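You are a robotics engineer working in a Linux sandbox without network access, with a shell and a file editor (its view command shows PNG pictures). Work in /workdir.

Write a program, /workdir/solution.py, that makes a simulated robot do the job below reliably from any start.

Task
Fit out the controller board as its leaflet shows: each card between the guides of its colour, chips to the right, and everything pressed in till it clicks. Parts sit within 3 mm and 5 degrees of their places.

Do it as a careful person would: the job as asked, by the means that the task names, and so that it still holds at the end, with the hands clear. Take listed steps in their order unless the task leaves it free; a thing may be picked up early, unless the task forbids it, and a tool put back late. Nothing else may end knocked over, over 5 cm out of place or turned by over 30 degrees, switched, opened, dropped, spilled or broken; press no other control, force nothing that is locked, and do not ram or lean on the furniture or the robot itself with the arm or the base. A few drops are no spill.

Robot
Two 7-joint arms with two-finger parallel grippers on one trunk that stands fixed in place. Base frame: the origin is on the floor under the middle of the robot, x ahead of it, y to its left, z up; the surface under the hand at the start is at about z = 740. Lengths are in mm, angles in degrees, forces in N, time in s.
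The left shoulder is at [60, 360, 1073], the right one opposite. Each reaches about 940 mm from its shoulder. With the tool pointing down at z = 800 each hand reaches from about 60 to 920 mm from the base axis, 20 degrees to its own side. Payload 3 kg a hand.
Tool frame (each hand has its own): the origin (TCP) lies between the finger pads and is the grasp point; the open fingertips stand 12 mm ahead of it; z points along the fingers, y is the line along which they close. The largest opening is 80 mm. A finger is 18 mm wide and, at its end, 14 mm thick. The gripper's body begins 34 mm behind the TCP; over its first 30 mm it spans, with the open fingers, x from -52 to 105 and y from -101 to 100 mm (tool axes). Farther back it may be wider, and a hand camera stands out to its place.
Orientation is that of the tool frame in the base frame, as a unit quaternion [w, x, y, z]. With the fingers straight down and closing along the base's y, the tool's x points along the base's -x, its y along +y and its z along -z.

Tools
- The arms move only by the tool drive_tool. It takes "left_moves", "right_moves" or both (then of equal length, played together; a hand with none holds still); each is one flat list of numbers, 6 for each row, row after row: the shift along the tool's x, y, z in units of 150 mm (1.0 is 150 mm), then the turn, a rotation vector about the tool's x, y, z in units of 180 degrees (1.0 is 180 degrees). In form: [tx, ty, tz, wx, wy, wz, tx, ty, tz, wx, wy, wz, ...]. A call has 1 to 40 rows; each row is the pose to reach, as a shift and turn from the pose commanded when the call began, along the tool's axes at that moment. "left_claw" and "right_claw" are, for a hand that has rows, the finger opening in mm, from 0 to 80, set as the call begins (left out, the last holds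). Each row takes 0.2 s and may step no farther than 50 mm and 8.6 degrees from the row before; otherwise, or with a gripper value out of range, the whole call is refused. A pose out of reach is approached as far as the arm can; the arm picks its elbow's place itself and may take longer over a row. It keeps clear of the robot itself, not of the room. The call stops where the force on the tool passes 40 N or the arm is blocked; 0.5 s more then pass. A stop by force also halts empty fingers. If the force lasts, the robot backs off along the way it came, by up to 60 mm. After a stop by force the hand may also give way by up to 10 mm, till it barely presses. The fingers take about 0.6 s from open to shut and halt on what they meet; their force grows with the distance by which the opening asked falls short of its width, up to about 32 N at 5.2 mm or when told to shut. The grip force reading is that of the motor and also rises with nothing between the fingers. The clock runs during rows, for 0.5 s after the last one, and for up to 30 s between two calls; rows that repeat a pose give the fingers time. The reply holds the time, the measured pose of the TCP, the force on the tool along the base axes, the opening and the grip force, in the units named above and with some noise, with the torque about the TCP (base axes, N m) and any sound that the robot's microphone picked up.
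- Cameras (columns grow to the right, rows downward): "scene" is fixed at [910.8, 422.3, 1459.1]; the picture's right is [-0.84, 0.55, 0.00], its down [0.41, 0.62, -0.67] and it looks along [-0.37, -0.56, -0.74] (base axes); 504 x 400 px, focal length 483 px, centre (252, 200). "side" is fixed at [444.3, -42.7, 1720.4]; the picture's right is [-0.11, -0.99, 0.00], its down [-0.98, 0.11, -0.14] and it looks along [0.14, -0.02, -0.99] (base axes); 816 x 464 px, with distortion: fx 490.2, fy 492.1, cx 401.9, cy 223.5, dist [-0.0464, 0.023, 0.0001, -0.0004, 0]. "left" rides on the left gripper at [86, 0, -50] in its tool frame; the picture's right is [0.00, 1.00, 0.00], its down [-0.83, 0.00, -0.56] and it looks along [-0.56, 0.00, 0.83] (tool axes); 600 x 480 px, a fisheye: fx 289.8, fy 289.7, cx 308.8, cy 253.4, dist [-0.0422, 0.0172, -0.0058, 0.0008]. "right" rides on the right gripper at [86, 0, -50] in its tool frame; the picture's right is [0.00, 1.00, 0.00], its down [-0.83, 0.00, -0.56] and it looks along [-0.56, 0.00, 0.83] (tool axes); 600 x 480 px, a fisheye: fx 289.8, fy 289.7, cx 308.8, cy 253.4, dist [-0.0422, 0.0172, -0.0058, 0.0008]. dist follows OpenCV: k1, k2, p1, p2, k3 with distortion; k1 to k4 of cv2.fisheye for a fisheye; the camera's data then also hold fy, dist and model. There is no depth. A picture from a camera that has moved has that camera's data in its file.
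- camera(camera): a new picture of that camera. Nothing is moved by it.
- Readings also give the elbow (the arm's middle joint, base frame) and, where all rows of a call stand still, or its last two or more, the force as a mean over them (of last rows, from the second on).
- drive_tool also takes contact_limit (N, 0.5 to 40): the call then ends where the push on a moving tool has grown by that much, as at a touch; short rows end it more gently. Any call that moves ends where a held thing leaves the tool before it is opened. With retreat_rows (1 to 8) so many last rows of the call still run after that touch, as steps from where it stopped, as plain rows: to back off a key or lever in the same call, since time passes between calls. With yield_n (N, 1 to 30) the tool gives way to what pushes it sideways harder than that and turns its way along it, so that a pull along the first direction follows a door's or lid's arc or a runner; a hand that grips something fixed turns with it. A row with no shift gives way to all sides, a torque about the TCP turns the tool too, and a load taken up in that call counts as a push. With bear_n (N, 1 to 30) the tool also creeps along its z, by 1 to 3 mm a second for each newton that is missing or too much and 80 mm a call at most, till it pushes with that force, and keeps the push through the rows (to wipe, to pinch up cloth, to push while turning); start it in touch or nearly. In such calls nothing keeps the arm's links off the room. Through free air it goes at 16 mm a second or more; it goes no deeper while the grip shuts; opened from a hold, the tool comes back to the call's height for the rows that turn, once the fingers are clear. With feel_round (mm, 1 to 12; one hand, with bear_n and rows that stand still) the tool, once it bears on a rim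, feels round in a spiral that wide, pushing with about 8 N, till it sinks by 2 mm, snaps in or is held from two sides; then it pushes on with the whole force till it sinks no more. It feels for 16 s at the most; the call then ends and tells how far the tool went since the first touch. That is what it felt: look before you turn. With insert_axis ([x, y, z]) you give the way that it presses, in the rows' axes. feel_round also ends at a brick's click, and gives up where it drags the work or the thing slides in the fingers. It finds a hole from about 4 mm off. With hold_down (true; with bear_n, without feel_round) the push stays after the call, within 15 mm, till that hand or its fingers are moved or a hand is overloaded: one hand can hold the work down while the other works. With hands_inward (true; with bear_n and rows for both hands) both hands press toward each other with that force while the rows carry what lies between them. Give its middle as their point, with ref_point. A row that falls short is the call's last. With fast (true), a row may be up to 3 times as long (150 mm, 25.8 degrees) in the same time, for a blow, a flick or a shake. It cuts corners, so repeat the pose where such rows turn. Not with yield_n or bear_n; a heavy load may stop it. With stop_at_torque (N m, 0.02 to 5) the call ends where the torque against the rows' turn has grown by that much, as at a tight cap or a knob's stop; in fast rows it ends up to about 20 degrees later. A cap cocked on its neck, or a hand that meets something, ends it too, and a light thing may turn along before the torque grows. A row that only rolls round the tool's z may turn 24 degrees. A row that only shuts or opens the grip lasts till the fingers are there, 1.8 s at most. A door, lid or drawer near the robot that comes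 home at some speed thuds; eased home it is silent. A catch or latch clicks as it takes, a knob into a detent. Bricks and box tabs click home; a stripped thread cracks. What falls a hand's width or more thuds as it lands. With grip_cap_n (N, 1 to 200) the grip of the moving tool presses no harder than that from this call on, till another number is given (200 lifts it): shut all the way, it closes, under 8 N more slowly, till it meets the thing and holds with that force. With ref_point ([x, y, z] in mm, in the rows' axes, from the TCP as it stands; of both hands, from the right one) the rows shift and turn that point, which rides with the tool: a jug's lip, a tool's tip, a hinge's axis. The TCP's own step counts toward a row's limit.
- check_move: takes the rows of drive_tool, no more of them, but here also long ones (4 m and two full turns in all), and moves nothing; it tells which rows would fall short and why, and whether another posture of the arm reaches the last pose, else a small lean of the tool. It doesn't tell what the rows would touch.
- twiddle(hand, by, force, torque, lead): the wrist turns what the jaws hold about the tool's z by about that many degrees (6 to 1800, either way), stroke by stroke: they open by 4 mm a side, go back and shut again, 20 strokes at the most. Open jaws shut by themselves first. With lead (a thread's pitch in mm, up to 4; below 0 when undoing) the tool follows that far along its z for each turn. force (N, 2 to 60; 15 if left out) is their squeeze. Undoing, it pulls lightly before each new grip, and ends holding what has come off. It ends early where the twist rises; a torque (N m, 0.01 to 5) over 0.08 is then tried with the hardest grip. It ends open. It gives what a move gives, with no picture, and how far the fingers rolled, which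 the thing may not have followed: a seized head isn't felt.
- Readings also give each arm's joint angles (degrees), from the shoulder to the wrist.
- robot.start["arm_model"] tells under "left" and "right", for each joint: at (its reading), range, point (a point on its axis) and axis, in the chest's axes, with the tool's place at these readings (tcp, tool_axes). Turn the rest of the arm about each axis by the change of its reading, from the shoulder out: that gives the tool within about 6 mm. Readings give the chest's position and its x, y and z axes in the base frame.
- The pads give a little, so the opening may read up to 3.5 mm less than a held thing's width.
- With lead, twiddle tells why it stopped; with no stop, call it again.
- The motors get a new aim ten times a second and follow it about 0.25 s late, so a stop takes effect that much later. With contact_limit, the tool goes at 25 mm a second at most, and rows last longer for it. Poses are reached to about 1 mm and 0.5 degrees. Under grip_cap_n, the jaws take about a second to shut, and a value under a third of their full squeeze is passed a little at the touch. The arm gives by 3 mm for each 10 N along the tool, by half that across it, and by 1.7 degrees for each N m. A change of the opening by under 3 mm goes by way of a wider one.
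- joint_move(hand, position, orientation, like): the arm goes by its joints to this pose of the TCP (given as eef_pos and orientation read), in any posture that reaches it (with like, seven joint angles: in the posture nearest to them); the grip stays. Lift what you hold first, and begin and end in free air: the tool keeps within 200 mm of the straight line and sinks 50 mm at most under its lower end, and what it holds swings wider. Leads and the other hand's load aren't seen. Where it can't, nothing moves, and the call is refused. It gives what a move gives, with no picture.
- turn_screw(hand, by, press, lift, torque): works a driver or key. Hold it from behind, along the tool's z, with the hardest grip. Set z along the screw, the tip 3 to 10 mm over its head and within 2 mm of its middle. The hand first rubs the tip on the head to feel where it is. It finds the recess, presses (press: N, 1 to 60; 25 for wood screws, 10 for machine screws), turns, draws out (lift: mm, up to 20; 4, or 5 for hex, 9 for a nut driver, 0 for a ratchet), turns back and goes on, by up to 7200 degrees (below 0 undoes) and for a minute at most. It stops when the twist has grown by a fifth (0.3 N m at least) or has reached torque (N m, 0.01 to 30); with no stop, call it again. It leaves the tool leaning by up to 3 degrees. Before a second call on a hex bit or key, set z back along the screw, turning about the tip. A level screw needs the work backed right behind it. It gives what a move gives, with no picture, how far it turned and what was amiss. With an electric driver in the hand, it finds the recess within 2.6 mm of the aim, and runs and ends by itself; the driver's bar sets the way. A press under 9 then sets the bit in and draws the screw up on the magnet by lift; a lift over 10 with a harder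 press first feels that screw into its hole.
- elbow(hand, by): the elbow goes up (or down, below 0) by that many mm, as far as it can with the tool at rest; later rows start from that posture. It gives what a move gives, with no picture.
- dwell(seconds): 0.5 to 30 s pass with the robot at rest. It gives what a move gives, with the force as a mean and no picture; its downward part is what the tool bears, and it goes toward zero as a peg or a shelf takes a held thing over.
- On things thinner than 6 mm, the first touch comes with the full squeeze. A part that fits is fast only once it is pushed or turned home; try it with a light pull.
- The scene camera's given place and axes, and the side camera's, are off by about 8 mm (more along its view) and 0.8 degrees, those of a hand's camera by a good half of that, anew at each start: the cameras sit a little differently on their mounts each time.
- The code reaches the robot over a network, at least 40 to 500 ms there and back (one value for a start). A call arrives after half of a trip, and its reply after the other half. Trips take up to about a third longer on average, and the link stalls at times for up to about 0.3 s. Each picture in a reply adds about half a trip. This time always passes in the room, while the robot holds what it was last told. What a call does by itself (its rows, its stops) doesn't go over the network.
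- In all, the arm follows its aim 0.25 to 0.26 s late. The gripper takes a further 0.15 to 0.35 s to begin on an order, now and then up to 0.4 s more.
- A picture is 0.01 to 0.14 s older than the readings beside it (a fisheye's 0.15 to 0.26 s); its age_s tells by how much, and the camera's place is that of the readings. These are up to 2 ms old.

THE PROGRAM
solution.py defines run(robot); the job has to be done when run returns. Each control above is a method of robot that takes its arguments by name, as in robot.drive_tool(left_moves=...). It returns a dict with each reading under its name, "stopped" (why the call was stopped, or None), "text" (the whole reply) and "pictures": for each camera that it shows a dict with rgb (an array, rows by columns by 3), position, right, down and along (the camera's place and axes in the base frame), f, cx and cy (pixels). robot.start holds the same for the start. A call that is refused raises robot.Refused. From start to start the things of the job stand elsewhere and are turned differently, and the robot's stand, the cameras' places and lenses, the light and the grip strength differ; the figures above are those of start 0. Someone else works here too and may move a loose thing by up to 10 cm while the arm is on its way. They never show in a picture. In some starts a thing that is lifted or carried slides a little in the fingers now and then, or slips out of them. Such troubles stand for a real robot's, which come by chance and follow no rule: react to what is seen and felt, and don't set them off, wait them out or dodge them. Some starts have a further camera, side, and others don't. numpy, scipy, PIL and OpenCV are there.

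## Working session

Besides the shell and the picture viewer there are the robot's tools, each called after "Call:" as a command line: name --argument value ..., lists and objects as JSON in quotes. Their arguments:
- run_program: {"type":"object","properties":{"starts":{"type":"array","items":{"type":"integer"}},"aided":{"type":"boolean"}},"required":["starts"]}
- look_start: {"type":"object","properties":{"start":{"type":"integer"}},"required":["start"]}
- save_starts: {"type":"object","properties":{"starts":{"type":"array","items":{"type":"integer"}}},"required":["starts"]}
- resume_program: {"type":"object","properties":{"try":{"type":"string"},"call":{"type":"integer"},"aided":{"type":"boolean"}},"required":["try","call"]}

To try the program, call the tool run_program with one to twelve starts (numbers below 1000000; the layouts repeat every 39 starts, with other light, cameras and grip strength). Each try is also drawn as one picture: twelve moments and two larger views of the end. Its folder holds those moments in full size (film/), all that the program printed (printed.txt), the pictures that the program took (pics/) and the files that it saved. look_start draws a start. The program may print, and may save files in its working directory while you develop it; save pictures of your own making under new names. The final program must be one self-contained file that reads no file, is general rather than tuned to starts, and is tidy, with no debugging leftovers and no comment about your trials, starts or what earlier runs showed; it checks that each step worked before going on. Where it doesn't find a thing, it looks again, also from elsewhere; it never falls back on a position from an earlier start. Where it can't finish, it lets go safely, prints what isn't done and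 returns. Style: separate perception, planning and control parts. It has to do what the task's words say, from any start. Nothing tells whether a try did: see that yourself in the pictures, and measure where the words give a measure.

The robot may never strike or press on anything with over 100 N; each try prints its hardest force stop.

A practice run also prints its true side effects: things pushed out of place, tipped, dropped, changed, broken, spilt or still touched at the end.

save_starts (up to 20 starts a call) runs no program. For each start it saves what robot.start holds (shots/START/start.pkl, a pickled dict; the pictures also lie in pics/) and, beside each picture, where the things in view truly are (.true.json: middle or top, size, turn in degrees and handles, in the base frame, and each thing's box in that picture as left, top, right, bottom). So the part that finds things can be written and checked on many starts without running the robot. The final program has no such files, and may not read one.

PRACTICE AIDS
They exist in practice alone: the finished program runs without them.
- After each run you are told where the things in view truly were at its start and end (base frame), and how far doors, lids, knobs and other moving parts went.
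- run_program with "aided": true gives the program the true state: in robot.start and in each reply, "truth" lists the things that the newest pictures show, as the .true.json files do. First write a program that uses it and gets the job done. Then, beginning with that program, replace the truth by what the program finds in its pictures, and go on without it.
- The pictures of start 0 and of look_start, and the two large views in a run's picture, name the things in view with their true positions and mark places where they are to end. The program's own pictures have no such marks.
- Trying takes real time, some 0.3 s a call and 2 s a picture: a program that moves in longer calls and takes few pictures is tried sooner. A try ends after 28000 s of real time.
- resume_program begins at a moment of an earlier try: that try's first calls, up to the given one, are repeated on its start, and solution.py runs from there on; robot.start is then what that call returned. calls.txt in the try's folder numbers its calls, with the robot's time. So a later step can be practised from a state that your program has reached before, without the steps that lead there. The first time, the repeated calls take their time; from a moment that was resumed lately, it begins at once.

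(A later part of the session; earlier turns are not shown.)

Call:
run_program --starts '[726,727,728,729,730,731,732,733,734,735,736,737]'

```text
start 726: the program ran to its end; ended at 685 s after 473 calls; force stops 0; side effects: none; picture: runs/049_start726/film.png
truly, at the start (base frame, mm): white circuit card middle [524.0, -16.0, 787.0], turned -76.0 degrees; red circuit card middle [541.0, -87.0, 787.0], turned -76.0 degrees; yellow circuit card middle [507.0, 53.0, 787.0], turned -76.0 degrees; green circuit card middle [533.0, -52.0, 787.0], turned -76.0 degrees; blue circuit card middle [516.0, 18.0, 787.0], turned -76.0 degrees; relay middle [705.0, -364.0, 762.0], turned 35.0 degrees; blade fuse middle [482.0, -215.0, 744.0], turned -6.0 degrees; relay middle [507.0, -425.0, 762.0], turned 135.0 degrees; blade fuse middle [652.0, -333.0, 744.0], turned 13.0 degrees; green loop plug middle [755.0, -339.0, 759.0], turned -23.0 degrees; orange loop plug middle [867.0, -350.0, 759.0], turned -113.0 degrees; capacitor middle [801.0, -459.0, 763.0], turned 111.0 degrees; memory cell middle [477.0, -314.0, 757.0], turned 97.0 degrees; card stand middle [523.0, -14.0, 753.0], turned -76.0 degrees; parts block middle [575.0, -218.0, 747.0], turned -90.0 degrees; force sensor middle [585.0, 425.0, 752.0], turned -90.0 degrees
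truly, at the end (base frame, mm): white circuit card middle [738.0, 35.0, 797.0], turned -90.0 degrees; red circuit card middle [738.0, -3.0, 797.0], turned -90.0 degrees; yellow circuit card middle [738.0, -39.0, 797.0], turned -90.0 degrees; green circuit card middle [738.0, -75.0, 797.0], turned -90.0 degrees; blue circuit card middle [738.0, -111.0, 797.0], turned -90.0 degrees; relay middle [763.0, -158.0, 777.0], turned -90.0 degrees; blade fuse middle [714.0, -158.0, 771.0], turned -90.0 degrees; relay middle [763.0, -205.0, 777.0], turned -90.0 degrees; blade fuse middle [714.0, -205.0, 771.0], turned -90.0 degrees; green loop plug middle [665.0, -150.0, 774.0], turned -90.0 degrees; orange loop plug middle [665.0, -207.0, 775.0], turned -90.0 degrees; capacitor middle [761.0, -252.0, 777.0], turned -32.0 degrees; memory cell middle [695.0, -253.0, 770.0], turned -21.0 degrees; force sensor middle [585.0, 425.0, 752.0], turned -90.0 degrees; parts block middle [573.0, -217.0, 747.0], turned -91.0 degrees; stop button middle [665.0, 420.0, 752.0], turned -90.0 degrees
All parts have clicked home.

start 727: the program ran to its end; ended at 630 s after 441 calls; force stops 0; side effects: none; picture: runs/049_start727/film.png
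truly, at the start (base frame, mm): white circuit card middle [555.0, 152.0, 787.0], turned -93.0 degrees; red circuit card middle [551.0, 79.0, 787.0], turned -93.0 degrees; yellow circuit card middle [559.0, 223.0, 787.0], turned -93.0 degrees; green circuit card middle [553.0, 115.0, 787.0], turned -93.0 degrees; blue circuit card middle [557.0, 187.0, 787.0], turned -93.0 degrees; relay middle [572.0, 16.0, 762.0], turned -41.0 degrees; blade fuse middle [445.0, -35.0, 744.0], turned -68.0 degrees; relay middle [447.0, -129.0, 762.0], turned -176.0 degrees; blade fuse middle [743.0, -267.0, 744.0], turned 27.0 degrees; green loop plug middle [738.0, -372.0, 759.0], turned -29.0 degrees; orange loop plug middle [690.0, -378.0, 759.0], turned 105.0 degrees; capacitor middle [872.0, -284.0, 763.0], turned 64.0 degrees; memory cell middle [514.0, -171.0, 757.0], turned 105.0 degrees; card stand middle [555.0, 154.0, 753.0], turned -93.0 degrees; parts block middle [575.0, -118.0, 747.0], turned -90.0 degrees; controller leaflet middle [924.0, 54.0, 873.0], turned -90.0 degrees
truly, at the end (base frame, mm): white circuit card middle [738.0, 135.0, 797.0], turned -90.0 degrees; red circuit card middle [738.0, 97.0, 797.0], turned -90.0 degrees; yellow circuit card middle [738.0, 61.0, 797.0], turned -90.0 degrees; green circuit card middle [738.0, 25.0, 797.0], turned -90.0 degrees; blue circuit card middle [738.0, -11.0, 797.0], turned -90.0 degrees; relay middle [763.0, -58.0, 778.0], turned -90.0 degrees; blade fuse middle [714.0, -58.0, 770.0], turned 90.0 degrees; relay middle [763.0, -105.0, 777.0], turned 90.0 degrees; blade fuse middle [714.0, -105.0, 771.0], turned 90.0 degrees; green loop plug middle [665.0, -50.0, 774.0], turned -90.0 degrees; orange loop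 plug middle [665.0, -108.0, 774.0], turned -90.0 degrees; capacitor middle [760.0, -152.0, 776.0], turned 117.0 degrees; memory cell middle [695.0, -153.0, 770.0], turned 24.0 degrees; force sensor middle [585.0, 525.0, 752.0], turned -90.0 degrees; stop button middle [665.0, 520.0, 752.0], turned -90.0 degrees; parts block middle [575.0, -119.0, 747.0], turned -90.0 degrees
All parts have clicked home.

start 728: the program ran to its end; ended at 824 s after 479 calls; force stops 0; side effects: none; picture: runs/049_start728/film.png
truly, at the start (base frame, mm): white circuit card middle [544.0, 146.0, 787.0], turned -112.0 degrees; red circuit card middle [517.0, 78.0, 787.0], turned -112.0 degrees; yellow circuit card middle [571.0, 211.0, 787.0], turned -112.0 degrees; green circuit card middle [530.0, 111.0, 787.0], turned -112.0 degrees; blue circuit card middle [557.0, 178.0, 787.0], turned -112.0 degrees; relay middle [712.0, -263.0, 762.0], turned 54.0 degrees; blade fuse middle [680.0, -200.0, 747.0], turned 90.0 degrees; relay middle [755.0, -333.0, 762.0], turned -148.0 degrees; blade fuse middle [522.0, -319.0, 744.0], turned 98.0 degrees; green loop plug middle [514.0, -230.0, 759.0], turned 133.0 degrees; orange loop plug middle [480.0, -124.0, 759.0], turned 138.0 degrees; capacitor middle [767.0, -269.0, 763.0], turned -43.0 degrees; memory cell middle [626.0, -120.0, 757.0], turned 76.0 degrees; card stand middle [545.0, 148.0, 753.0], turned -112.0 degrees; parts block middle [575.0, -118.0, 747.0], turned -90.0 degrees; controller leaflet middle [936.0, -7.0, 873.0], turned -92.0 degrees
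truly, at the end (base frame, mm): white circuit card middle [738.0, 135.0, 797.0], turned -90.0 degrees; red circuit card middle [738.0, 97.0, 797.0], turned -90.0 degrees; yellow circuit card middle [738.0, 61.0, 797.0], turned -90.0 degrees; green circuit card middle [738.0, 25.0, 797.0], turned -90.0 degrees; blue circuit card middle [738.0, -11.0, 797.0], turned -90.0 degrees; relay middle [763.0, -105.0, 777.0], turned 90.0 degrees; blade fuse middle [714.0, -105.0, 770.0], turned -90.0 degrees; relay middle [763.0, -58.0, 777.0], turned 90.0 degrees; blade fuse middle [714.0, -58.0, 771.0], turned -90.0 degrees; green loop plug middle [665.0, -49.0, 775.0], turned 90.0 degrees; orange loop plug middle [665.0, -107.0, 774.0], turned 90.0 degrees; capacitor middle [760.0, -153.0, 776.0], turned 163.0 degrees; memory cell middle [695.0, -153.0, 770.0], turned -123.0 degrees; force sensor middle [585.0, 525.0, 752.0], turned -90.0 degrees; stop button middle [665.0, 520.0, 752.0], turned -90.0 degrees; parts block middle [576.0, -116.0, 747.0], turned -90.0 degrees
All parts have clicked home.

start 729: the program ran to its end; ended at 778 s after 541 calls; force stops 0; side effects: none; picture: runs/049_start729/film.png
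truly, at the start (base frame, mm): white circuit card middle [605.0, 90.0, 787.0], turned -90.0 degrees; red circuit card middle [605.0, 16.0, 787.0], turned -90.0 degrees; yellow circuit card middle [606.0, 160.0, 787.0], turned -90.0 degrees; green circuit card middle [605.0, 52.0, 787.0], turned -90.0 degrees; blue circuit card middle [606.0, 124.0, 787.0], turned -90.0 degrees; relay middle [578.0, -201.0, 762.0], turned 77.0 degrees; blade fuse middle [704.0, -244.0, 744.0], turned 87.0 degrees; relay middle [699.0, 32.0, 762.0], turned 86.0 degrees; blade fuse middle [843.0, -255.0, 744.0], turned -73.0 degrees; green loop plug middle [772.0, -225.0, 759.0], turned 61.0 degrees; orange loop plug middle [860.0, -318.0, 759.0], turned 153.0 degrees; capacitor middle [938.0, -310.0, 763.0], turned 17.0 degrees; memory cell middle [598.0, -50.0, 757.0], turned -24.0 degrees; card stand middle [605.0, 92.0, 753.0], turned -90.0 degrees; parts block middle [675.0, -118.0, 747.0], turned -90.0 degrees
truly, at the end (base frame, mm): white circuit card middle [838.0, 135.0, 797.0], turned -90.0 degrees; red circuit card middle [838.0, 97.0, 797.0], turned -90.0 degrees; yellow circuit card middle [838.0, 61.0, 797.0], turned -90.0 degrees; green circuit card middle [838.0, 25.0, 797.0], turned -90.0 degrees; blue circuit card middle [838.0, -11.0, 797.0], turned -90.0 degrees; relay middle [863.0, -58.0, 777.0], turned -90.0 degrees; blade fuse middle [814.0, -58.0, 770.0], turned 90.0 degrees; relay middle [862.0, -105.0, 778.0], turned -90.0 degrees; blade fuse middle [814.0, -105.0, 770.0], turned 90.0 degrees; green loop plug middle [765.0, -50.0, 775.0], turned 90.0 degrees; orange loop plug middle [765.0, -107.0, 774.0], turned -90.0 degrees; capacitor middle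 [860.0, -153.0, 777.0], turned 71.0 degrees; memory cell middle [795.0, -153.0, 770.0], turned -111.0 degrees; force sensor middle [685.0, 525.0, 752.0], turned -90.0 degrees
Trying again, as the red card is caught on something.
All parts have clicked home.

start 730: the program ran to its end; ended at 905 s after 521 calls; force stops 0; side effects: none; picture: runs/049_start730/film.png
truly, at the start (base frame, mm): white circuit card middle [656.0, 45.0, 787.0], turned -90.0 degrees; red circuit card middle [657.0, -29.0, 787.0], turned -90.0 degrees; yellow circuit card middle [656.0, 115.0, 787.0], turned -90.0 degrees; green circuit card middle [657.0, 7.0, 787.0], turned -90.0 degrees; blue circuit card middle [656.0, 79.0, 787.0], turned -90.0 degrees; relay middle [694.0, -323.0, 762.0], turned 45.0 degrees; blade fuse middle [565.0, 99.0, 744.0], turned 7.0 degrees; relay middle [525.0, -176.0, 762.0], turned -82.0 degrees; blade fuse middle [718.0, -149.0, 746.0], turned 0.0 degrees; green loop plug middle [822.0, -283.0, 759.0], turned -6.0 degrees; orange loop plug middle [500.0, -282.0, 759.0], turned 117.0 degrees; capacitor middle [785.0, -335.0, 763.0], turned 121.0 degrees; memory cell middle [859.0, -318.0, 757.0], turned -172.0 degrees; card stand middle [656.0, 46.0, 753.0], turned -90.0 degrees; force sensor middle [685.0, 475.0, 752.0], turned -90.0 degrees; parts block middle [675.0, -169.0, 747.0], turned -90.0 degrees
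truly, at the end (base frame, mm): white circuit card middle [838.0, 84.0, 797.0], turned -90.0 degrees; red circuit card middle [838.0, 47.0, 797.0], turned -90.0 degrees; yellow circuit card middle [838.0, 11.0, 797.0], turned -90.0 degrees; green circuit card middle [838.0, -25.0, 797.0], turned -90.0 degrees; blue circuit card middle [838.0, -61.0, 797.0], turned -90.0 degrees; relay middle [863.0, -155.0, 777.0], turned -90.0 degrees; blade fuse middle [814.0, -108.0, 770.0], turned -90.0 degrees; relay middle [862.0, -108.0, 778.0], turned 90.0 degrees; blade fuse middle [814.0, -155.0, 770.0], turned -90.0 degrees; green loop plug middle [765.0, -100.0, 774.0], turned -90.0 degrees; orange loop plug middle [765.0, -158.0, 775.0], turned -90.0 degrees; capacitor middle [860.0, -203.0, 777.0], turned 92.0 degrees; memory cell middle [795.0, -203.0, 770.0], turned 86.0 degrees; force sensor middle [685.0, 475.0, 752.0], turned -90.0 degrees
Trying again, as something is no longer where it was.
All parts have clicked home.

start 731: the program ran to its end; ended at 675 s after 459 calls; force stops 1, the hardest at 40 N; side effects: none; picture: runs/049_start731/film.png
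truly, at the start (base frame, mm): white circuit card middle [571.0, 143.0, 787.0], turned -89.0 degrees; red circuit card middle [572.0, 69.0, 787.0], turned -89.0 degrees; yellow circuit card middle [570.0, 213.0, 787.0], turned -89.0 degrees; green circuit card middle [572.0, 105.0, 787.0], turned -89.0 degrees; blue circuit card middle [571.0, 177.0, 787.0], turned -89.0 degrees; relay middle [575.0, -303.0, 762.0], turned 157.0 degrees; blade fuse middle [415.0, -72.0, 744.0], turned -43.0 degrees; relay middle [453.0, 33.0, 762.0], turned 23.0 degrees; blade fuse middle [618.0, -28.0, 746.0], turned 0.0 degrees; green loop plug middle [751.0, -305.0, 759.0], turned -66.0 degrees; orange loop plug middle [867.0, -292.0, 759.0], turned -140.0 degrees; capacitor middle [432.0, -163.0, 763.0], turned -165.0 degrees; memory cell middle [500.0, -39.0, 757.0], turned 90.0 degrees; parts block middle [575.0, -118.0, 747.0], turned -90.0 degrees; card stand middle [571.0, 145.0, 753.0], turned -89.0 degrees; controller leaflet middle [926.0, -30.0, 873.0], turned -89.0 degrees
truly, at the end (base frame, mm): white circuit card middle [738.0, 135.0, 797.0], turned -90.0 degrees; red circuit card middle [738.0, 97.0, 797.0], turned -90.0 degrees; yellow circuit card middle [738.0, 61.0, 797.0], turned -90.0 degrees; green circuit card middle [738.0, 25.0, 797.0], turned -90.0 degrees; blue circuit card middle [738.0, -11.0, 797.0], turned -90.0 degrees; relay middle [763.0, -105.0, 777.0], turned 90.0 degrees; blade fuse middle [714.0, -58.0, 770.0], turned 90.0 degrees; relay middle [763.0, -58.0, 777.0], turned -90.0 degrees; blade fuse middle [714.0, -105.0, 770.0], turned 90.0 degrees; green loop plug middle [665.0, -50.0, 774.0], turned 90.0 degrees; orange loop plug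 middle [665.0, -108.0, 774.0], turned -90.0 degrees; capacitor middle [760.0, -153.0, 776.0], turned 99.0 degrees; memory cell middle [695.0, -153.0, 770.0], turned 39.0 degrees; force sensor middle [585.0, 525.0, 752.0], turned -90.0 degrees; stop button middle [665.0, 520.0, 752.0], turned -90.0 degrees; parts block middle [575.0, -120.0, 747.0], turned -90.0 degrees
All parts have clicked home.

start 732: the program ran to its end; ended at 794 s after 482 calls; force stops 0; side effects: none; picture: runs/049_start732/film.png
truly, at the start (base frame, mm): white circuit card middle [620.0, 6.0, 787.0], turned -86.0 degrees; red circuit card middle [625.0, -67.0, 787.0], turned -86.0 degrees; yellow circuit card middle [615.0, 77.0, 787.0], turned -86.0 degrees; green circuit card middle [622.0, -31.0, 787.0], turned -86.0 degrees; blue circuit card middle [618.0, 41.0, 787.0], turned -86.0 degrees; relay middle [613.0, -409.0, 762.0], turned 114.0 degrees; blade fuse middle [491.0, -32.0, 744.0], turned -165.0 degrees; relay middle [820.0, -320.0, 762.0], turned 43.0 degrees; blade fuse middle [671.0, -247.0, 744.0], turned -155.0 degrees; green loop plug middle [553.0, -133.0, 759.0], turned -46.0 degrees; orange loop plug middle [496.0, -232.0, 759.0], turned -6.0 degrees; capacitor middle [478.0, -137.0, 763.0], turned 99.0 degrees; memory cell middle [647.0, -115.0, 757.0], turned 84.0 degrees; parts block middle [625.0, -219.0, 747.0], turned -90.0 degrees; card stand middle [620.0, 8.0, 753.0], turned -86.0 degrees
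truly, at the end (base frame, mm): white circuit card middle [788.0, 34.0, 797.0], turned -90.0 degrees; red circuit card middle [788.0, -3.0, 797.0], turned -90.0 degrees; yellow circuit card middle [788.0, -39.0, 797.0], turned -90.0 degrees; green circuit card middle [788.0, -75.0, 797.0], turned -90.0 degrees; blue circuit card middle [788.0, -111.0, 797.0], turned -90.0 degrees; relay middle [813.0, -158.0, 777.0], turned 90.0 degrees; blade fuse middle [764.0, -158.0, 770.0], turned -90.0 degrees; relay middle [813.0, -205.0, 778.0], turned 90.0 degrees; blade fuse middle [764.0, -205.0, 770.0], turned -90.0 degrees; green loop plug middle [715.0, -150.0, 774.0], turned -90.0 degrees; orange loop plug middle [715.0, -208.0, 774.0], turned 90.0 degrees; capacitor middle [810.0, -253.0, 776.0], turned -64.0 degrees; memory cell middle [745.0, -253.0, 770.0], turned 88.0 degrees; force sensor middle [635.0, 425.0, 752.0], turned -90.0 degrees; parts block middle [625.0, -221.0, 747.0], turned -90.0 degrees; stop button middle [715.0, 420.0, 752.0], turned -90.0 degrees
Trying again, as the fingers did not close on the capacitor as expected.
All parts have clicked home.

start 733: the program ran to its end; ended at 702 s after 464 calls; force stops 0; side effects: none; picture: runs/049_start733/film.png
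truly, at the start (base frame, mm): white circuit card middle [508.0, 97.0, 787.0], turned -95.0 degrees; red circuit card middle [501.0, 24.0, 787.0], turned -95.0 degrees; yellow circuit card middle [514.0, 167.0, 787.0], turned -95.0 degrees; green circuit card middle [504.0, 59.0, 787.0], turned -95.0 degrees; blue circuit card middle [511.0, 131.0, 787.0], turned -95.0 degrees; relay middle [656.0, -240.0, 762.0], turned 158.0 degrees; blade fuse middle [614.0, 44.0, 744.0], turned 2.0 degrees; relay middle [653.0, -315.0, 762.0], turned 174.0 degrees; blade fuse middle [471.0, -188.0, 744.0], turned -43.0 degrees; green loop plug middle [549.0, -247.0, 759.0], turned -61.0 degrees; orange loop plug middle [420.0, -58.0, 759.0], turned -5.0 degrees; capacitor middle [821.0, -293.0, 763.0], turned 157.0 degrees; memory cell middle [743.0, -245.0, 757.0], turned -61.0 degrees; parts block middle [575.0, -118.0, 747.0], turned -90.0 degrees; card stand middle [508.0, 99.0, 753.0], turned -95.0 degrees; controller leaflet middle [931.0, 58.0, 873.0], turned -90.0 degrees
truly, at the end (base frame, mm): white circuit card middle [738.0, 135.0, 797.0], turned -90.0 degrees; red circuit card middle [738.0, 97.0, 797.0], turned -90.0 degrees; yellow circuit card middle [738.0, 61.0, 797.0], turned -90.0 degrees; green circuit card middle [738.0, 25.0, 797.0], turned -90.0 degrees; blue circuit card middle [738.0, -11.0, 797.0], turned -90.0 degrees; relay middle [763.0, -105.0, 777.0], turned 90.0 degrees; blade fuse middle [714.0, -58.0, 771.0], turned 90.0 degrees; relay middle [763.0, -58.0, 777.0], turned 90.0 degrees; blade fuse middle [714.0, -105.0, 770.0], turned 90.0 degrees; green loop plug middle [665.0, -50.0, 774.0], turned -90.0 degrees; orange loop plug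 middle [665.0, -108.0, 774.0], turned -90.0 degrees; capacitor middle [760.0, -153.0, 776.0], turned 44.0 degrees; memory cell middle [695.0, -153.0, 770.0], turned 4.0 degrees; force sensor middle [585.0, 525.0, 752.0], turned -90.0 degrees; stop button middle [665.0, 520.0, 752.0], turned -90.0 degrees; parts block middle [575.0, -118.0, 747.0], turned -90.0 degrees
All parts have clicked home.

start 734: the program ran to its end; ended at 745 s after 437 calls; force stops 0; side effects: none; picture: runs/049_start734/film.png
truly, at the start (base frame, mm): white circuit card middle [629.0, 79.0, 787.0], turned -92.0 degrees; red circuit card middle [627.0, 6.0, 787.0], turned -92.0 degrees; yellow circuit card middle [631.0, 150.0, 787.0], turned -92.0 degrees; green circuit card middle [628.0, 42.0, 787.0], turned -92.0 degrees; blue circuit card middle [630.0, 114.0, 787.0], turned -92.0 degrees; relay middle [536.0, -110.0, 762.0], turned 13.0 degrees; blade fuse middle [738.0, -359.0, 744.0], turned -176.0 degrees; relay middle [564.0, -57.0, 762.0], turned -84.0 degrees; blade fuse middle [838.0, -353.0, 744.0], turned 87.0 degrees; green loop plug middle [473.0, -256.0, 759.0], turned 18.0 degrees; orange loop plug middle [886.0, -344.0, 759.0], turned 119.0 degrees; capacitor middle [648.0, -344.0, 763.0], turned 51.0 degrees; memory cell middle [579.0, -343.0, 757.0], turned 167.0 degrees; parts block middle [625.0, -218.0, 747.0], turned -90.0 degrees; card stand middle [629.0, 81.0, 753.0], turned -92.0 degrees; stop button middle [715.0, 420.0, 752.0], turned -90.0 degrees
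truly, at the end (base frame, mm): white circuit card middle [788.0, 35.0, 797.0], turned -90.0 degrees; red circuit card middle [788.0, -3.0, 797.0], turned -90.0 degrees; yellow circuit card middle [788.0, -39.0, 797.0], turned -90.0 degrees; green circuit card middle [788.0, -75.0, 797.0], turned -90.0 degrees; blue circuit card middle [788.0, -111.0, 797.0], turned -90.0 degrees; relay middle [813.0, -158.0, 777.0], turned -90.0 degrees; blade fuse middle [764.0, -158.0, 770.0], turned -90.0 degrees; relay middle [813.0, -205.0, 777.0], turned -90.0 degrees; blade fuse middle [764.0, -205.0, 771.0], turned -90.0 degrees; green loop plug middle [715.0, -149.0, 775.0], turned -90.0 degrees; orange loop plug middle [715.0, -208.0, 774.0], turned 90.0 degrees; capacitor middle [810.0, -253.0, 776.0], turned -76.0 degrees; memory cell middle [745.0, -253.0, 770.0], turned 22.0 degrees; force sensor middle [635.0, 425.0, 752.0], turned -90.0 degrees; parts block middle [625.0, -218.0, 747.0], turned -90.0 degrees; stop button middle [715.0, 420.0, 752.0], turned -90.0 degrees
All parts have clicked home.

start 735: the program ran to its end; ended at 658 s after 449 calls; force stops 0; side effects: none; picture: runs/049_start735/film.png
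truly, at the start (base frame, mm): white circuit card middle [574.0, 32.0, 787.0], turned -93.0 degrees; red circuit card middle [570.0, -42.0, 787.0], turned -93.0 degrees; yellow circuit card middle [577.0, 102.0, 787.0], turned -93.0 degrees; green circuit card middle [572.0, -6.0, 787.0], turned -93.0 degrees; blue circuit card middle [575.0, 66.0, 787.0], turned -93.0 degrees; relay middle [707.0, 209.0, 762.0], turned 178.0 degrees; blade fuse middle [499.0, -185.0, 744.0], turned -82.0 degrees; relay middle [466.0, -52.0, 762.0], turned -7.0 degrees; blade fuse middle [630.0, -394.0, 744.0], turned 155.0 degrees; green loop plug middle [568.0, -327.0, 759.0], turned 11.0 degrees; orange loop plug middle [571.0, -376.0, 759.0], turned 159.0 degrees; capacitor middle [753.0, -377.0, 763.0], turned -27.0 degrees; memory cell middle [710.0, -436.0, 757.0], turned -130.0 degrees; card stand middle [574.0, 34.0, 753.0], turned -93.0 degrees; parts block middle [575.0, -168.0, 747.0], turned -90.0 degrees
truly, at the end (base frame, mm): white circuit card middle [738.0, 85.0, 797.0], turned -90.0 degrees; red circuit card middle [738.0, 47.0, 797.0], turned -90.0 degrees; yellow circuit card middle [738.0, 11.0, 797.0], turned -90.0 degrees; green circuit card middle [738.0, -25.0, 797.0], turned -90.0 degrees; blue circuit card middle [738.0, -61.0, 797.0], turned -90.0 degrees; relay middle [763.0, -155.0, 778.0], turned -90.0 degrees; blade fuse middle [714.0, -155.0, 771.0], turned -90.0 degrees; relay middle [763.0, -107.0, 777.0], turned -90.0 degrees; blade fuse middle [714.0, -108.0, 771.0], turned -90.0 degrees; green loop plug middle [665.0, -99.0, 774.0], turned -90.0 degrees; orange loop plug middle [665.0, -157.0, 774.0], turned -90.0 degrees; capacitor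 middle [760.0, -203.0, 776.0], turned 74.0 degrees; memory cell middle [695.0, -203.0, 770.0], turned -158.0 degrees; force sensor middle [585.0, 475.0, 752.0], turned -90.0 degrees; stop button middle [665.0, 470.0, 752.0], turned -90.0 degrees; parts block middle [575.0, -168.0, 747.0], turned -90.0 degrees
Trying again, as the fingers did not close on the fuse as expected.
All parts have clicked home.

start 736: the program ran to its end; ended at 753 s after 497 calls; force stops 0; side effects: none; picture: runs/049_start736/film.png
truly, at the start (base frame, mm): white circuit card middle [540.0, 124.0, 787.0], turned -86.0 degrees; red circuit card middle [545.0, 50.0, 787.0], turned -86.0 degrees; yellow circuit card middle [535.0, 194.0, 787.0], turned -86.0 degrees; green circuit card middle [542.0, 86.0, 787.0], turned -86.0 degrees; blue circuit card middle [537.0, 158.0, 787.0], turned -86.0 degrees; relay middle [559.0, -246.0, 762.0], turned 125.0 degrees; blade fuse middle [673.0, -380.0, 744.0], turned -178.0 degrees; relay middle [464.0, -137.0, 762.0], turned -6.0 degrees; blade fuse middle [570.0, -4.0, 744.0], turned 59.0 degrees; green loop plug middle [568.0, -296.0, 759.0], turned 14.0 degrees; orange loop plug middle [767.0, -297.0, 759.0], turned 73.0 degrees; capacitor middle [367.0, -175.0, 763.0], turned -177.0 degrees; memory cell middle [710.0, -298.0, 757.0], turned -116.0 degrees; card stand middle [540.0, 126.0, 753.0], turned -86.0 degrees; parts block middle [575.0, -118.0, 747.0], turned -90.0 degrees
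truly, at the end (base frame, mm): white circuit card middle [738.0, 135.0, 797.0], turned -90.0 degrees; red circuit card middle [738.0, 97.0, 797.0], turned -90.0 degrees; yellow circuit card middle [738.0, 61.0, 797.0], turned -90.0 degrees; green circuit card middle [738.0, 25.0, 797.0], turned -90.0 degrees; blue circuit card middle [738.0, -11.0, 797.0], turned -90.0 degrees; relay middle [763.0, -58.0, 777.0], turned 90.0 degrees; blade fuse middle [714.0, -58.0, 771.0], turned 90.0 degrees; relay middle [763.0, -105.0, 777.0], turned 90.0 degrees; blade fuse middle [714.0, -105.0, 770.0], turned 90.0 degrees; green loop plug middle [665.0, -49.0, 774.0], turned -90.0 degrees; orange loop plug middle [665.0, -107.0, 774.0], turned -90.0 degrees; capacitor middle [760.0, -153.0, 776.0], turned 58.0 degrees; memory cell middle [695.0, -153.0, 770.0], turned 0.0 degrees; force sensor middle [585.0, 525.0, 752.0], turned -90.0 degrees; stop button middle [665.0, 520.0, 752.0], turned -90.0 degrees; parts block middle [575.0, -118.0, 747.0], turned -90.0 degrees
Trying again, as the fingers did not close on the fuse as expected.
All parts have clicked home.

start 737: the program ran to its end; ended at 708 s after 472 calls; force stops 0; side effects: none; picture: runs/049_start737/film.png
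truly, at the start (base frame, mm): white circuit card middle [628.0, 133.0, 787.0], turned -74.0 degrees; red circuit card middle [648.0, 62.0, 787.0], turned -74.0 degrees; yellow circuit card middle [608.0, 201.0, 787.0], turned -74.0 degrees; green circuit card middle [638.0, 97.0, 787.0], turned -74.0 degrees; blue circuit card middle [618.0, 166.0, 787.0], turned -74.0 degrees; relay middle [560.0, -182.0, 762.0], turned 166.0 degrees; blade fuse middle [616.0, -238.0, 744.0], turned 134.0 degrees; relay middle [530.0, -60.0, 762.0], turned -74.0 degrees; blade fuse middle [848.0, -238.0, 744.0], turned -31.0 degrees; green loop plug middle [587.0, -19.0, 759.0], turned -167.0 degrees; orange loop plug middle [848.0, -308.0, 759.0], turned -47.0 degrees; capacitor middle [922.0, -319.0, 763.0], turned -150.0 degrees; memory cell middle [639.0, -342.0, 757.0], turned 142.0 degrees; card stand middle [627.0, 135.0, 753.0], turned -74.0 degrees; parts block middle [675.0, -118.0, 747.0], turned -90.0 degrees
truly, at the end (base frame, mm): white circuit card middle [838.0, 135.0, 797.0], turned -90.0 degrees; red circuit card middle [838.0, 97.0, 797.0], turned -90.0 degrees; yellow circuit card middle [838.0, 61.0, 797.0], turned -90.0 degrees; green circuit card middle [838.0, 25.0, 797.0], turned -90.0 degrees; blue circuit card middle [838.0, -11.0, 797.0], turned -90.0 degrees; relay middle [863.0, -58.0, 778.0], turned -90.0 degrees; blade fuse middle [814.0, -58.0, 770.0], turned 90.0 degrees; relay middle [863.0, -104.0, 777.0], turned 90.0 degrees; blade fuse middle [814.0, -105.0, 771.0], turned 90.0 degrees; green loop plug middle [765.0, -50.0, 775.0], turned 90.0 degrees; orange loop plug middle [765.0, -108.0, 774.0], turned -90.0 degrees; capacitor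 middle [860.0, -153.0, 776.0], turned -93.0 degrees; memory cell middle [795.0, -153.0, 770.0], turned 124.0 degrees; force sensor middle [685.0, 525.0, 752.0], turned -90.0 degrees
All parts have clicked home.
```

```bash
cd /workdir && head -5 runs/049_start731/calls.txt && wc -l runs/049_start731/calls.txt && cat runs/049_start731/printed.txt && grep -n -i -E "40|force|stop" runs/049_start731/calls.txt | grep -i -E "force|stop" | head -20; ls runs/049_start731/pics | tail -30 | tr '\n' ' '
```

```text
1 2.0 s joint_move
2 4.0 s joint_move
3 5.1 s dwell
4 5.2 s camera
5 8.2 s joint_move
459 runs/049_start731/calls.txt
All parts have clicked home.
356_right.json 356_right.png 361_left.json 361_left.png 371_left.json 371_left.png 383_right.json 383_right.png 397_right.json 397_right.png 400_right.json 400_right.png 414_left.json 414_left.png 424_left.json 424_left.png 443_right.json 443_right.png 453_right.json 453_right.png 470_right.json 470_right.png 481_right.json 481_right.png 497_right.json 497_right.png 500_right.json 500_right.png 503_right.json 503_right.png 
```

```bash
cd /workdir && awk '{printf "%s:%s:%s ", $1,$2,substr($4,1,2)} $4=="camera"{print ""}' runs/049_start731/calls.txt | tail -48; ls runs/049_start731/film; ls runs/049_start731/pics/*.png | xargs -n1 basename | tr '\n' ' '
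```

```text
30:39.4:jo 31:42.7:jo 32:43.8:dw 33:43.8:ca 
34:46.1:jo 35:47.2:dw 36:47.3:ca 
37:49.5:jo 38:50.5:dw 39:50.6:ca 
40:52.5:jo 41:53.6:dw 42:53.7:ca 
43:55.8:jo 44:56.8:dw 45:56.9:ca 
46:88.3:dr 47:92.1:jo 48:93.2:dw 49:93.3:ca 
50:94.6:jo 51:96.6:dr 52:97.7:dr 53:98.7:jo 54:100.8:dr 55:101.9:jo 56:102.8:jo 57:104.8:jo 58:105.9:dw 59:106.0:ca 
60:107.1:jo 61:111.0:dr 62:112.2:dr 63:113.2:jo 64:116.4:dr 65:118.2:jo 66:119.3:dw 67:119.4:ca 
68:120.7:jo 69:122.7:dr 70:123.9:dr 71:124.9:jo 72:127.1:dr 73:128.1:jo 74:129.0:jo 75:130.9:jo 76:132.0:dw 77:132.1:ca 
78:133.2:jo 79:137.2:dr 80:138.4:dr 81:139.3:jo 82:142.5:dr 83:144.8:jo 84:145.9:dw 85:145.9:ca 
86:147.2:jo 87:149.2:dr 88:150.3:dr 89:151.3:jo 90:153.4:dr 91:154.4:jo 92:155.4:jo 93:158.0:jo 94:159.1:dw 95:159.1:ca 
96:160.1:jo 97:164.0:dr 98:165.4:dr 99:166.3:jo 100:169.2:dr 101:171.4:jo 102:172.5:dw 103:172.6:ca 
104:173.8:jo 105:175.8:dr 106:177.0:dr 107:177.9:jo 108:180.1:dr 109:181.1:jo 110:182.1:jo 111:184.5:jo 112:185.5:dw 113:185.7:ca 
114:186.8:jo 115:190.6:dr 116:191.8:dr 117:192.7:jo 118:198.1:jo 119:199.4:dr 120:202.7:jo 121:203.8:dw 122:203.9:ca 
123:205.1:jo 124:207.1:dr 125:208.3:dr 126:209.2:jo 127:211.3:dr 128:212.3:jo 129:213.4:jo 130:215.5:jo 131:216.6:dw 132:216.7:ca 
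133:218.4:jo 134:222.2:dr 135:223.4:dr 136:224.3:jo 137:227.0:dr 138:230.0:jo 139:233.0:jo 140:234.1:dw 141:234.2:ca 
142:235.5:jo 143:237.5:dr 144:239.2:dr 145:241.3:dr 146:242.4:jo 147:243.3:jo 148:246.2:jo 149:247.3:dw 150:247.4:ca 
151:248.4:jo 152:249.2:jo 153:250.9:dr 154:251.7:dr 155:252.5:dr 156:253.3:dr 157:254.1:dr 158:254.8:dr 159:258.5:dr 160:259.7:dr 161:260.7:jo 162:261.6:jo 163:263.4:dr 164:266.2:jo 165:267.3:dw 166:267.4:ca 
167:268.7:jo 168:270.9:dr 169:271.9:dr 170:274.1:dr 171:275.1:jo 172:276.1:jo 173:278.8:jo 174:279.9:dw 175:280.0:ca 
176:281.1:jo 177:282.7:dr 178:283.5:dr 179:284.3:dr 180:285.1:dr 181:285.9:dr 182:286.7:dr 183:287.5:dr 184:288.3:dr 185:289.1:dr 186:290.1:dr 187:291.1:jo 188:292.1:jo 189:297.8:dr 190:300.2:jo 191:301.3:dw 192:301.4:ca 
193:302.8:jo 194:305.0:dr 195:306.2:dr 196:308.4:dr 197:309.4:jo 198:310.4:jo 199:312.2:jo 200:313.3:dw 201:313.4:ca 
202:314.5:jo 203:316.1:dr 204:316.9:dr 205:317.7:dr 206:318.5:dr 207:319.3:dr 208:320.1:dr 209:321.3:dr 210:322.3:jo 211:323.3:jo 212:328.5:dr 213:331.3:jo 214:332.4:dw 215:332.4:ca 
216:333.9:jo 217:336.1:dr 218:337.7:dr 219:339.9:dr 220:341.0:jo 221:341.8:jo 222:342.8:jo 223:345.8:jo 224:346.9:dw 225:346.9:ca 
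226:348.1:jo 227:349.8:dr 228:350.6:dr 229:351.4:dr 230:352.2:dr 231:353.0:dr 232:353.8:dr 233:354.6:dr 234:355.4:dr 235:356.5:dr 236:357.7:jo 237:358.7:jo 238:363.5:dr 239:366.4:jo 240:367.5:dw 241:367.6:ca 
242:368.9:jo 243:369.9:jo 244:371.7:dr 245:373.4:dr 246:375.6:dr 247:376.5:jo 248:377.4:jo 249:378.4:jo 250:381.5:jo 251:384.5:jo 252:385.7:jo 253:386.8:dw 254:386.8:ca 
255:388.3:jo 256:389.4:dw 257:389.4:ca 
258:392.0:dr 259:392.8:dr 260:393.6:dr 261:394.4:dr 262:395.2:dr 263:396.0:dr 264:396.9:dr 265:398.0:jo 266:399.0:jo 267:402.6:jo 268:403.8:dr 269:406.5:jo 270:409.2:jo 271:410.3:dw 272:410.4:ca 
273:411.9:jo 274:414.5:dr 275:415.6:dr 276:416.4:jo 277:418.6:dr 278:419.7:jo 279:420.6:jo 280:421.9:jo 281:423.0:dw 282:423.1:ca 
283:424.2:jo 284:425.8:dr 285:426.6:dr 286:427.4:dr 287:428.2:dr 288:429.1:dr 289:429.9:dr 290:430.7:dr 291:431.5:dr 292:433.0:dr 293:434.0:jo 294:435.0:jo 295:439.1:jo 296:441.0:jo 297:442.7:dr 298:445.6:jo 299:446.7:dw 300:446.8:ca 
301:448.1:jo 302:450.4:dr 303:454.9:dr 304:455.9:jo 305:456.9:jo 306:460.5:jo 307:461.6:dw 308:461.7:ca 
309:463.8:jo 310:464.9:dw 311:465.0:ca 
312:467.4:jo 313:468.4:dw 314:468.5:ca 
315:470.5:jo 316:471.6:dw 317:471.7:ca 
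318:479.0:jo 319:480.0:dr 320:482.6:jo 321:483.7:dw 322:483.8:ca 
323:485.3:jo 324:487.1:dr 325:488.3:dr 326:490.5:dr 327:491.5:jo 328:492.6:jo 329:495.6:jo 330:496.6:dw 331:496.7:ca 
332:497.8:jo 333:498.8:jo 334:501.2:dr 335:502.2:dr 336:503.2:jo 337:504.2:jo 338:510.1:jo 339:512.7:jo 340:514.3:dr 341:518.3:jo 342:519.4:dw 343:519.5:ca 
344:520.8:jo 345:521.8:jo 346:523.6:dr 347:524.8:dr 348:526.9:dr 349:527.9:jo 350:528.8:jo 351:529.7:jo 352:532.8:jo 353:535.7:jo 354:537.0:jo 355:538.1:dw 356:538.2:ca 
357:539.6:jo 358:540.7:dw 359:540.8:ca 
360:543.1:dr 361:543.9:dr 362:544.7:dr 363:550.1:dr 364:551.3:dr 365:552.3:jo 366:553.4:jo 367:556.7:jo 368:557.9:dr 369:560.6:jo 370:562.5:jo 371:563.6:dw 372:563.6:ca 
373:565.0:jo 374:567.5:dr 375:568.9:dr 376:569.8:jo 377:571.9:dr 378:573.0:jo 379:573.9:jo 380:575.1:jo 381:576.3:dw 382:576.4:ca 
383:577.6:jo 384:579.2:dr 385:580.0:dr 386:580.8:dr 387:581.6:dr 388:582.4:dr 389:583.2:dr 390:584.0:dr 391:584.8:dr 392:586.0:dr 393:587.0:jo 394:587.9:jo 395:591.0:jo 396:593.0:jo 397:594.0:dr 398:597.5:jo 399:598.6:dw 400:598.7:ca 
401:600.0:jo 402:602.0:dr 403:603.4:dr 404:605.6:dr 405:606.6:jo 406:607.7:jo 407:609.7:jo 408:610.8:dw 409:610.9:ca 
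410:612.0:jo 411:613.7:dr 412:614.5:dr 413:615.3:dr 414:616.0:dr 415:616.8:dr 416:617.6:dr 417:618.4:dr 418:619.2:dr 419:620.4:dr 420:621.4:jo 421:622.3:jo 422:624.3:dr 423:627.1:jo 424:629.7:jo 425:630.8:dw 426:630.9:ca 
427:632.4:jo 428:634.3:dr 429:635.5:dr 430:637.7:dr 431:638.7:jo 432:639.7:jo 433:642.2:jo 434:644.7:jo 435:645.8:dw 436:645.9:ca 
437:646.9:jo 438:648.6:dr 439:649.4:dr 440:650.2:dr 441:651.0:dr 442:651.8:dr 443:652.5:dr 444:653.3:dr 445:654.1:dr 446:655.3:dr 447:656.3:jo 448:657.2:jo 449:660.1:jo 450:662.7:jo 451:663.8:dw 452:663.9:ca 
453:666.3:jo 454:667.4:dw 455:667.5:ca 
456:669.3:jo 457:670.4:dw 458:670.5:ca 
459:674.6:jo 00_0s.png
01_23s.png
02_49s.png
03_107s.png
04_137s.png
05_174s.png
06_222s.png
07_275s.png
08_340s.png
09_446s.png
10_550s.png
11_675s.png
000_left.png 000_right.png 000_scene.png 000_side.png 005_left.png 008_left.png 013_right.png 017_right.png 021_right.png 024_right.png 028_right.png 031_right.png 035_right.png 040_left.png 043_left.png 047_left.png 050_left.png 054_left.png 059_left.png 071_left.png 082_left.png 093_left.png 103_left.png 114_left.png 123_left.png 135_left.png 145_right.png 156_right.png 167_right.png 177_right.png 194_right.png 204_right.png 222_right.png 232_right.png 247_right.png 258_right.png 275_right.png 289_right.png 292_right.png 308_left.png 319_left.png 338_right.png 346_right.png 349_right.png 352_right.png 356_right.png 361_left.png 371_left.png 383_right.png 397_right.png 400_right.png 414_left.png 424_left.png 443_right.png 453_right.png 470_right.png 481_right.png 497_right.png 500_right.png 503_right.png 
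```

View /workdir/runs/049_start731/film.png

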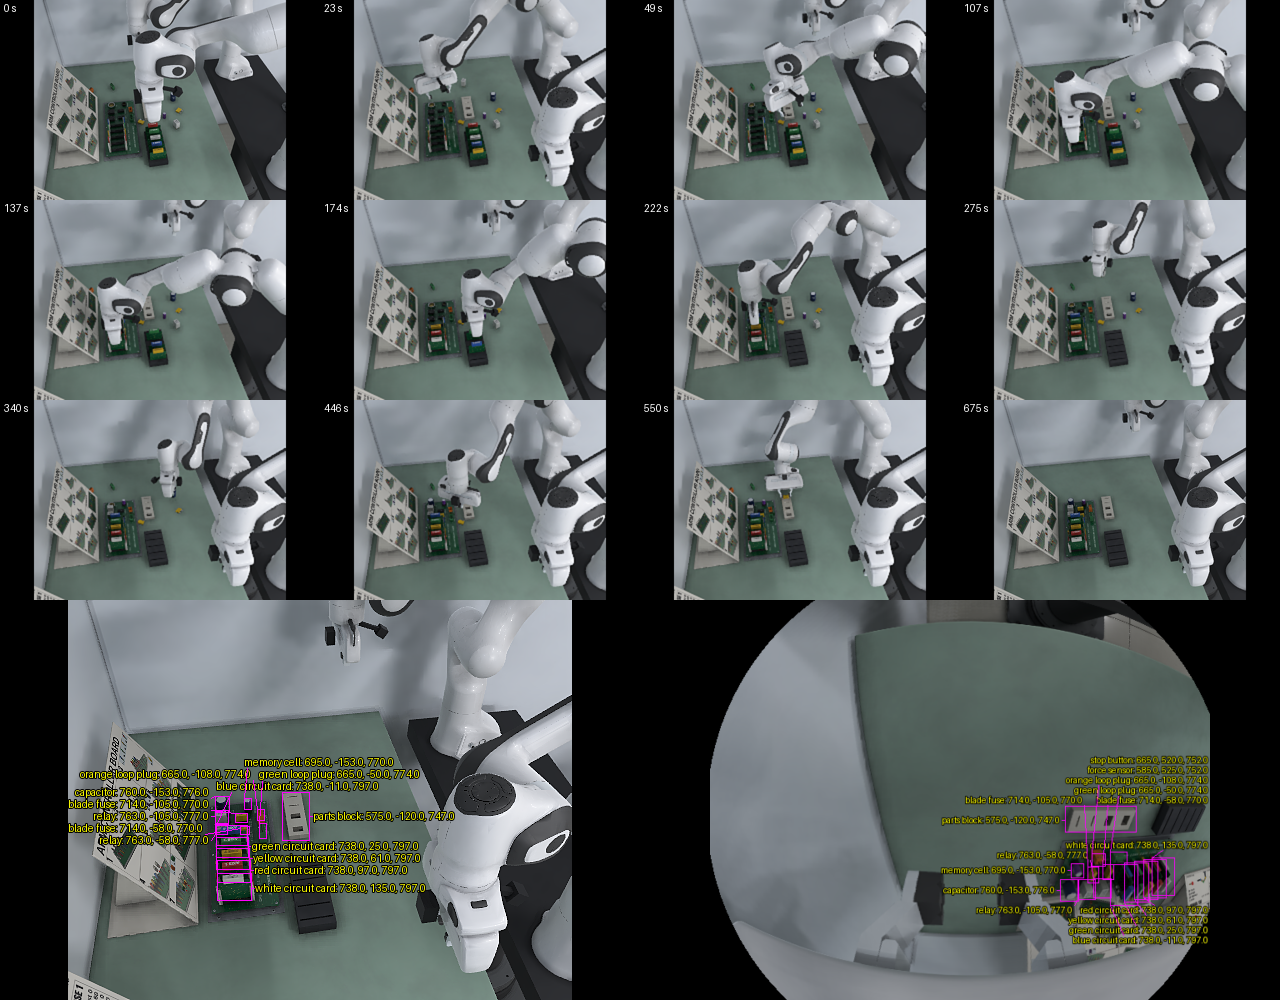

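```bash
cd /workdir && cat > solution.py <<'E'
def run(robot):
    print(robot.start["text"][:1100])
E
```

```text
(no output)
```

Call:
resume_program --try "049_start731" --call 303

```text
start 731: the program ran to its end; ended at 455 s after 0 calls; force stops 1, the hardest at 40 N; side effects: none; picture: runs/050_start731/film.png
truly, at the start (base frame, mm): white circuit card middle [571.0, 143.0, 787.0], turned -89.0 degrees; red circuit card middle [572.0, 69.0, 787.0], turned -89.0 degrees; yellow circuit card middle [570.0, 213.0, 787.0], turned -89.0 degrees; green circuit card middle [572.0, 105.0, 787.0], turned -89.0 degrees; blue circuit card middle [571.0, 177.0, 787.0], turned -89.0 degrees; relay middle [575.0, -303.0, 762.0], turned 157.0 degrees; blade fuse middle [415.0, -72.0, 744.0], turned -43.0 degrees; relay middle [453.0, 33.0, 762.0], turned 23.0 degrees; blade fuse middle [618.0, -28.0, 746.0], turned 0.0 degrees; green loop plug middle [751.0, -305.0, 759.0], turned -66.0 degrees; orange loop plug middle [867.0, -292.0, 759.0], turned -140.0 degrees; capacitor middle [432.0, -163.0, 763.0], turned -165.0 degrees; memory cell middle [500.0, -39.0, 757.0], turned 90.0 degrees; parts block middle [575.0, -118.0, 747.0], turned -90.0 degrees; card stand middle [571.0, 145.0, 753.0], turned -89.0 degrees; controller leaflet middle [926.0, -30.0, 873.0], turned -89.0 degrees
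truly, at the end (base frame, mm): white circuit card middle [738.0, 135.0, 797.0], turned -90.0 degrees; red circuit card middle [738.0, 97.0, 797.0], turned -90.0 degrees; yellow circuit card middle [738.0, 61.0, 797.0], turned -90.0 degrees; green circuit card middle [738.0, 25.0, 797.0], turned -90.0 degrees; blue circuit card middle [738.0, -11.0, 797.0], turned -90.0 degrees; relay middle [763.0, -105.0, 777.0], turned 90.0 degrees; blade fuse middle [714.0, -58.0, 770.0], turned 90.0 degrees; relay middle [763.0, -58.0, 777.0], turned -90.0 degrees; blade fuse middle [561.0, -9.0, 744.0], turned -30.0 degrees; green loop plug middle [751.0, -305.0, 759.0], turned -66.0 degrees; orange loop plug middle [867.0, -292.0, 759.0], turned -140.0 degrees; capacitor middle [760.0, -153.0, 776.0], turned 99.0 degrees; memory cell middle [695.0, -153.0, 770.0], turned 39.0 degrees; parts block middle [575.0, -119.0, 747.0], turned -90.0 degrees; card stand middle [571.0, 145.0, 753.0], turned -89.0 degrees; force sensor middle [585.0, 525.0, 752.0], turned -90.0 degrees
t: 454.9
left_eef_pos: [400.1, 450.2, 1040.0]
left_orientation: [0.001, -0.001, 1.0, 0.001]
left_wrist_force: [0.2, 0.8, -0.1]
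left_torque: [-0.02, -0.02, -0.01]
left_grip_width: 18.6
left_grasp_force: 0.1
left_joint angles: [-14.1, -33.5, -0.7, 155.7, -0.5, 57.7, -14.4]
left_elbow: [-42.8, 333.9, 1383.7]
right_eef_pos: [534.1, -3.9, 761.1]
right_orientation: [0.002, -0.498, 0.867, -0.002]
right_wrist_force: [1.2, -0.6, 0.6]
right_torque: [-0.02, 0.07, -0.02]
right_grip_width: 9.9
right_grasp_force: 0.1
right_joint angles: [35.1, 37.5, 1.7, 115.8, -2.8, 26.6, -20.9]
right_elbow: [270.7, -208.4, 1274.5]
right joints allow a turn about the tool's z of: [180.0, -220.0]
chest position: [-0.1, 0.3, 1073.0]
chest axes: [[1.0, 0.0, 0.0], [0.0, 1.0, -0.0002], [0.0, 0.0002, 1.0]]
stops so far: 1, the hardest at 40 N
stopped in row 18 (right hand): the force on the tool passed its limit at 40 N (the readings are from after the stop); the commanded pose is now the measured one
```

```bash
cd /workdir && cp tmp/solution_047.py solution.py && wc -l solution.py
```

```text
2243 solution.py
```

```bash
cd /workdir && ls runs/050_start731 runs/050_start731/pics runs/050_start731/film; grep -h -A6 "^DRAG" runs/0[34]*/log.txt | grep -E "DRAG|feel|grope" | cut -c1-200 | head -40; python - <<'E'
import cv2,numpy as np
a=[cv2.imread(f'/workdir/runs/049_start731/pics/{n}.png') for n in ('338_right','346_right')]
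cv2.imwrite('/workdir/v/a.png',np.hstack(a))
E
```

```text
runs/050_start731:
calls.txt
film
film.png
printed.txt
solution.py

runs/050_start731/film:
00_0s.png
01_23s.png
02_43s.png
03_95s.png
04_113s.png
05_145s.png
06_174s.png
07_222s.png
08_261s.png
09_322s.png
10_378s.png
11_455s.png
DRAG #12 fuse right [618.2,-27.2,761.] tilt0 by [-35.4,35.4,0.]
    #18 483s r grope3 [618.2,-27.,763.3] F[-1.,-0.1,0.9] w0.0 the force on the tool changed by as much as was as
    #19 488s r feel4/0 [582.6,8.,761.4] F[0.7,0.2,2.9] w0.0 
DRAG #295 fuse right [618.5,-26.5,764.] tilt0 by [-35.4,35.4,0.]
    #303 478s r grope3 [618.,-25.3,763.4] F[0.,0.1,0.5] w0.0 the force on the tool changed by as much as was as
    #304 483s r feel4/0 [582.5,9.6,761.1] F[-0.2,0.,3.] w0.0 
DRAG #0 fuse right [718.4,-150.4,761.] tilt0 by [-0.,-150.,0.]
    #7 552s r grope3 [719.2,-151.1,763.6] F[0.8,-0.3,0.7] w0.0 the force on the tool changed by as much as was as
    #8 559s r feel4/0 [719.,-301.1,761.2] F[-0.1,0.8,4.4] w0.0 ls: cannot access 'runs/050_start731/pics': No such file or directory
```

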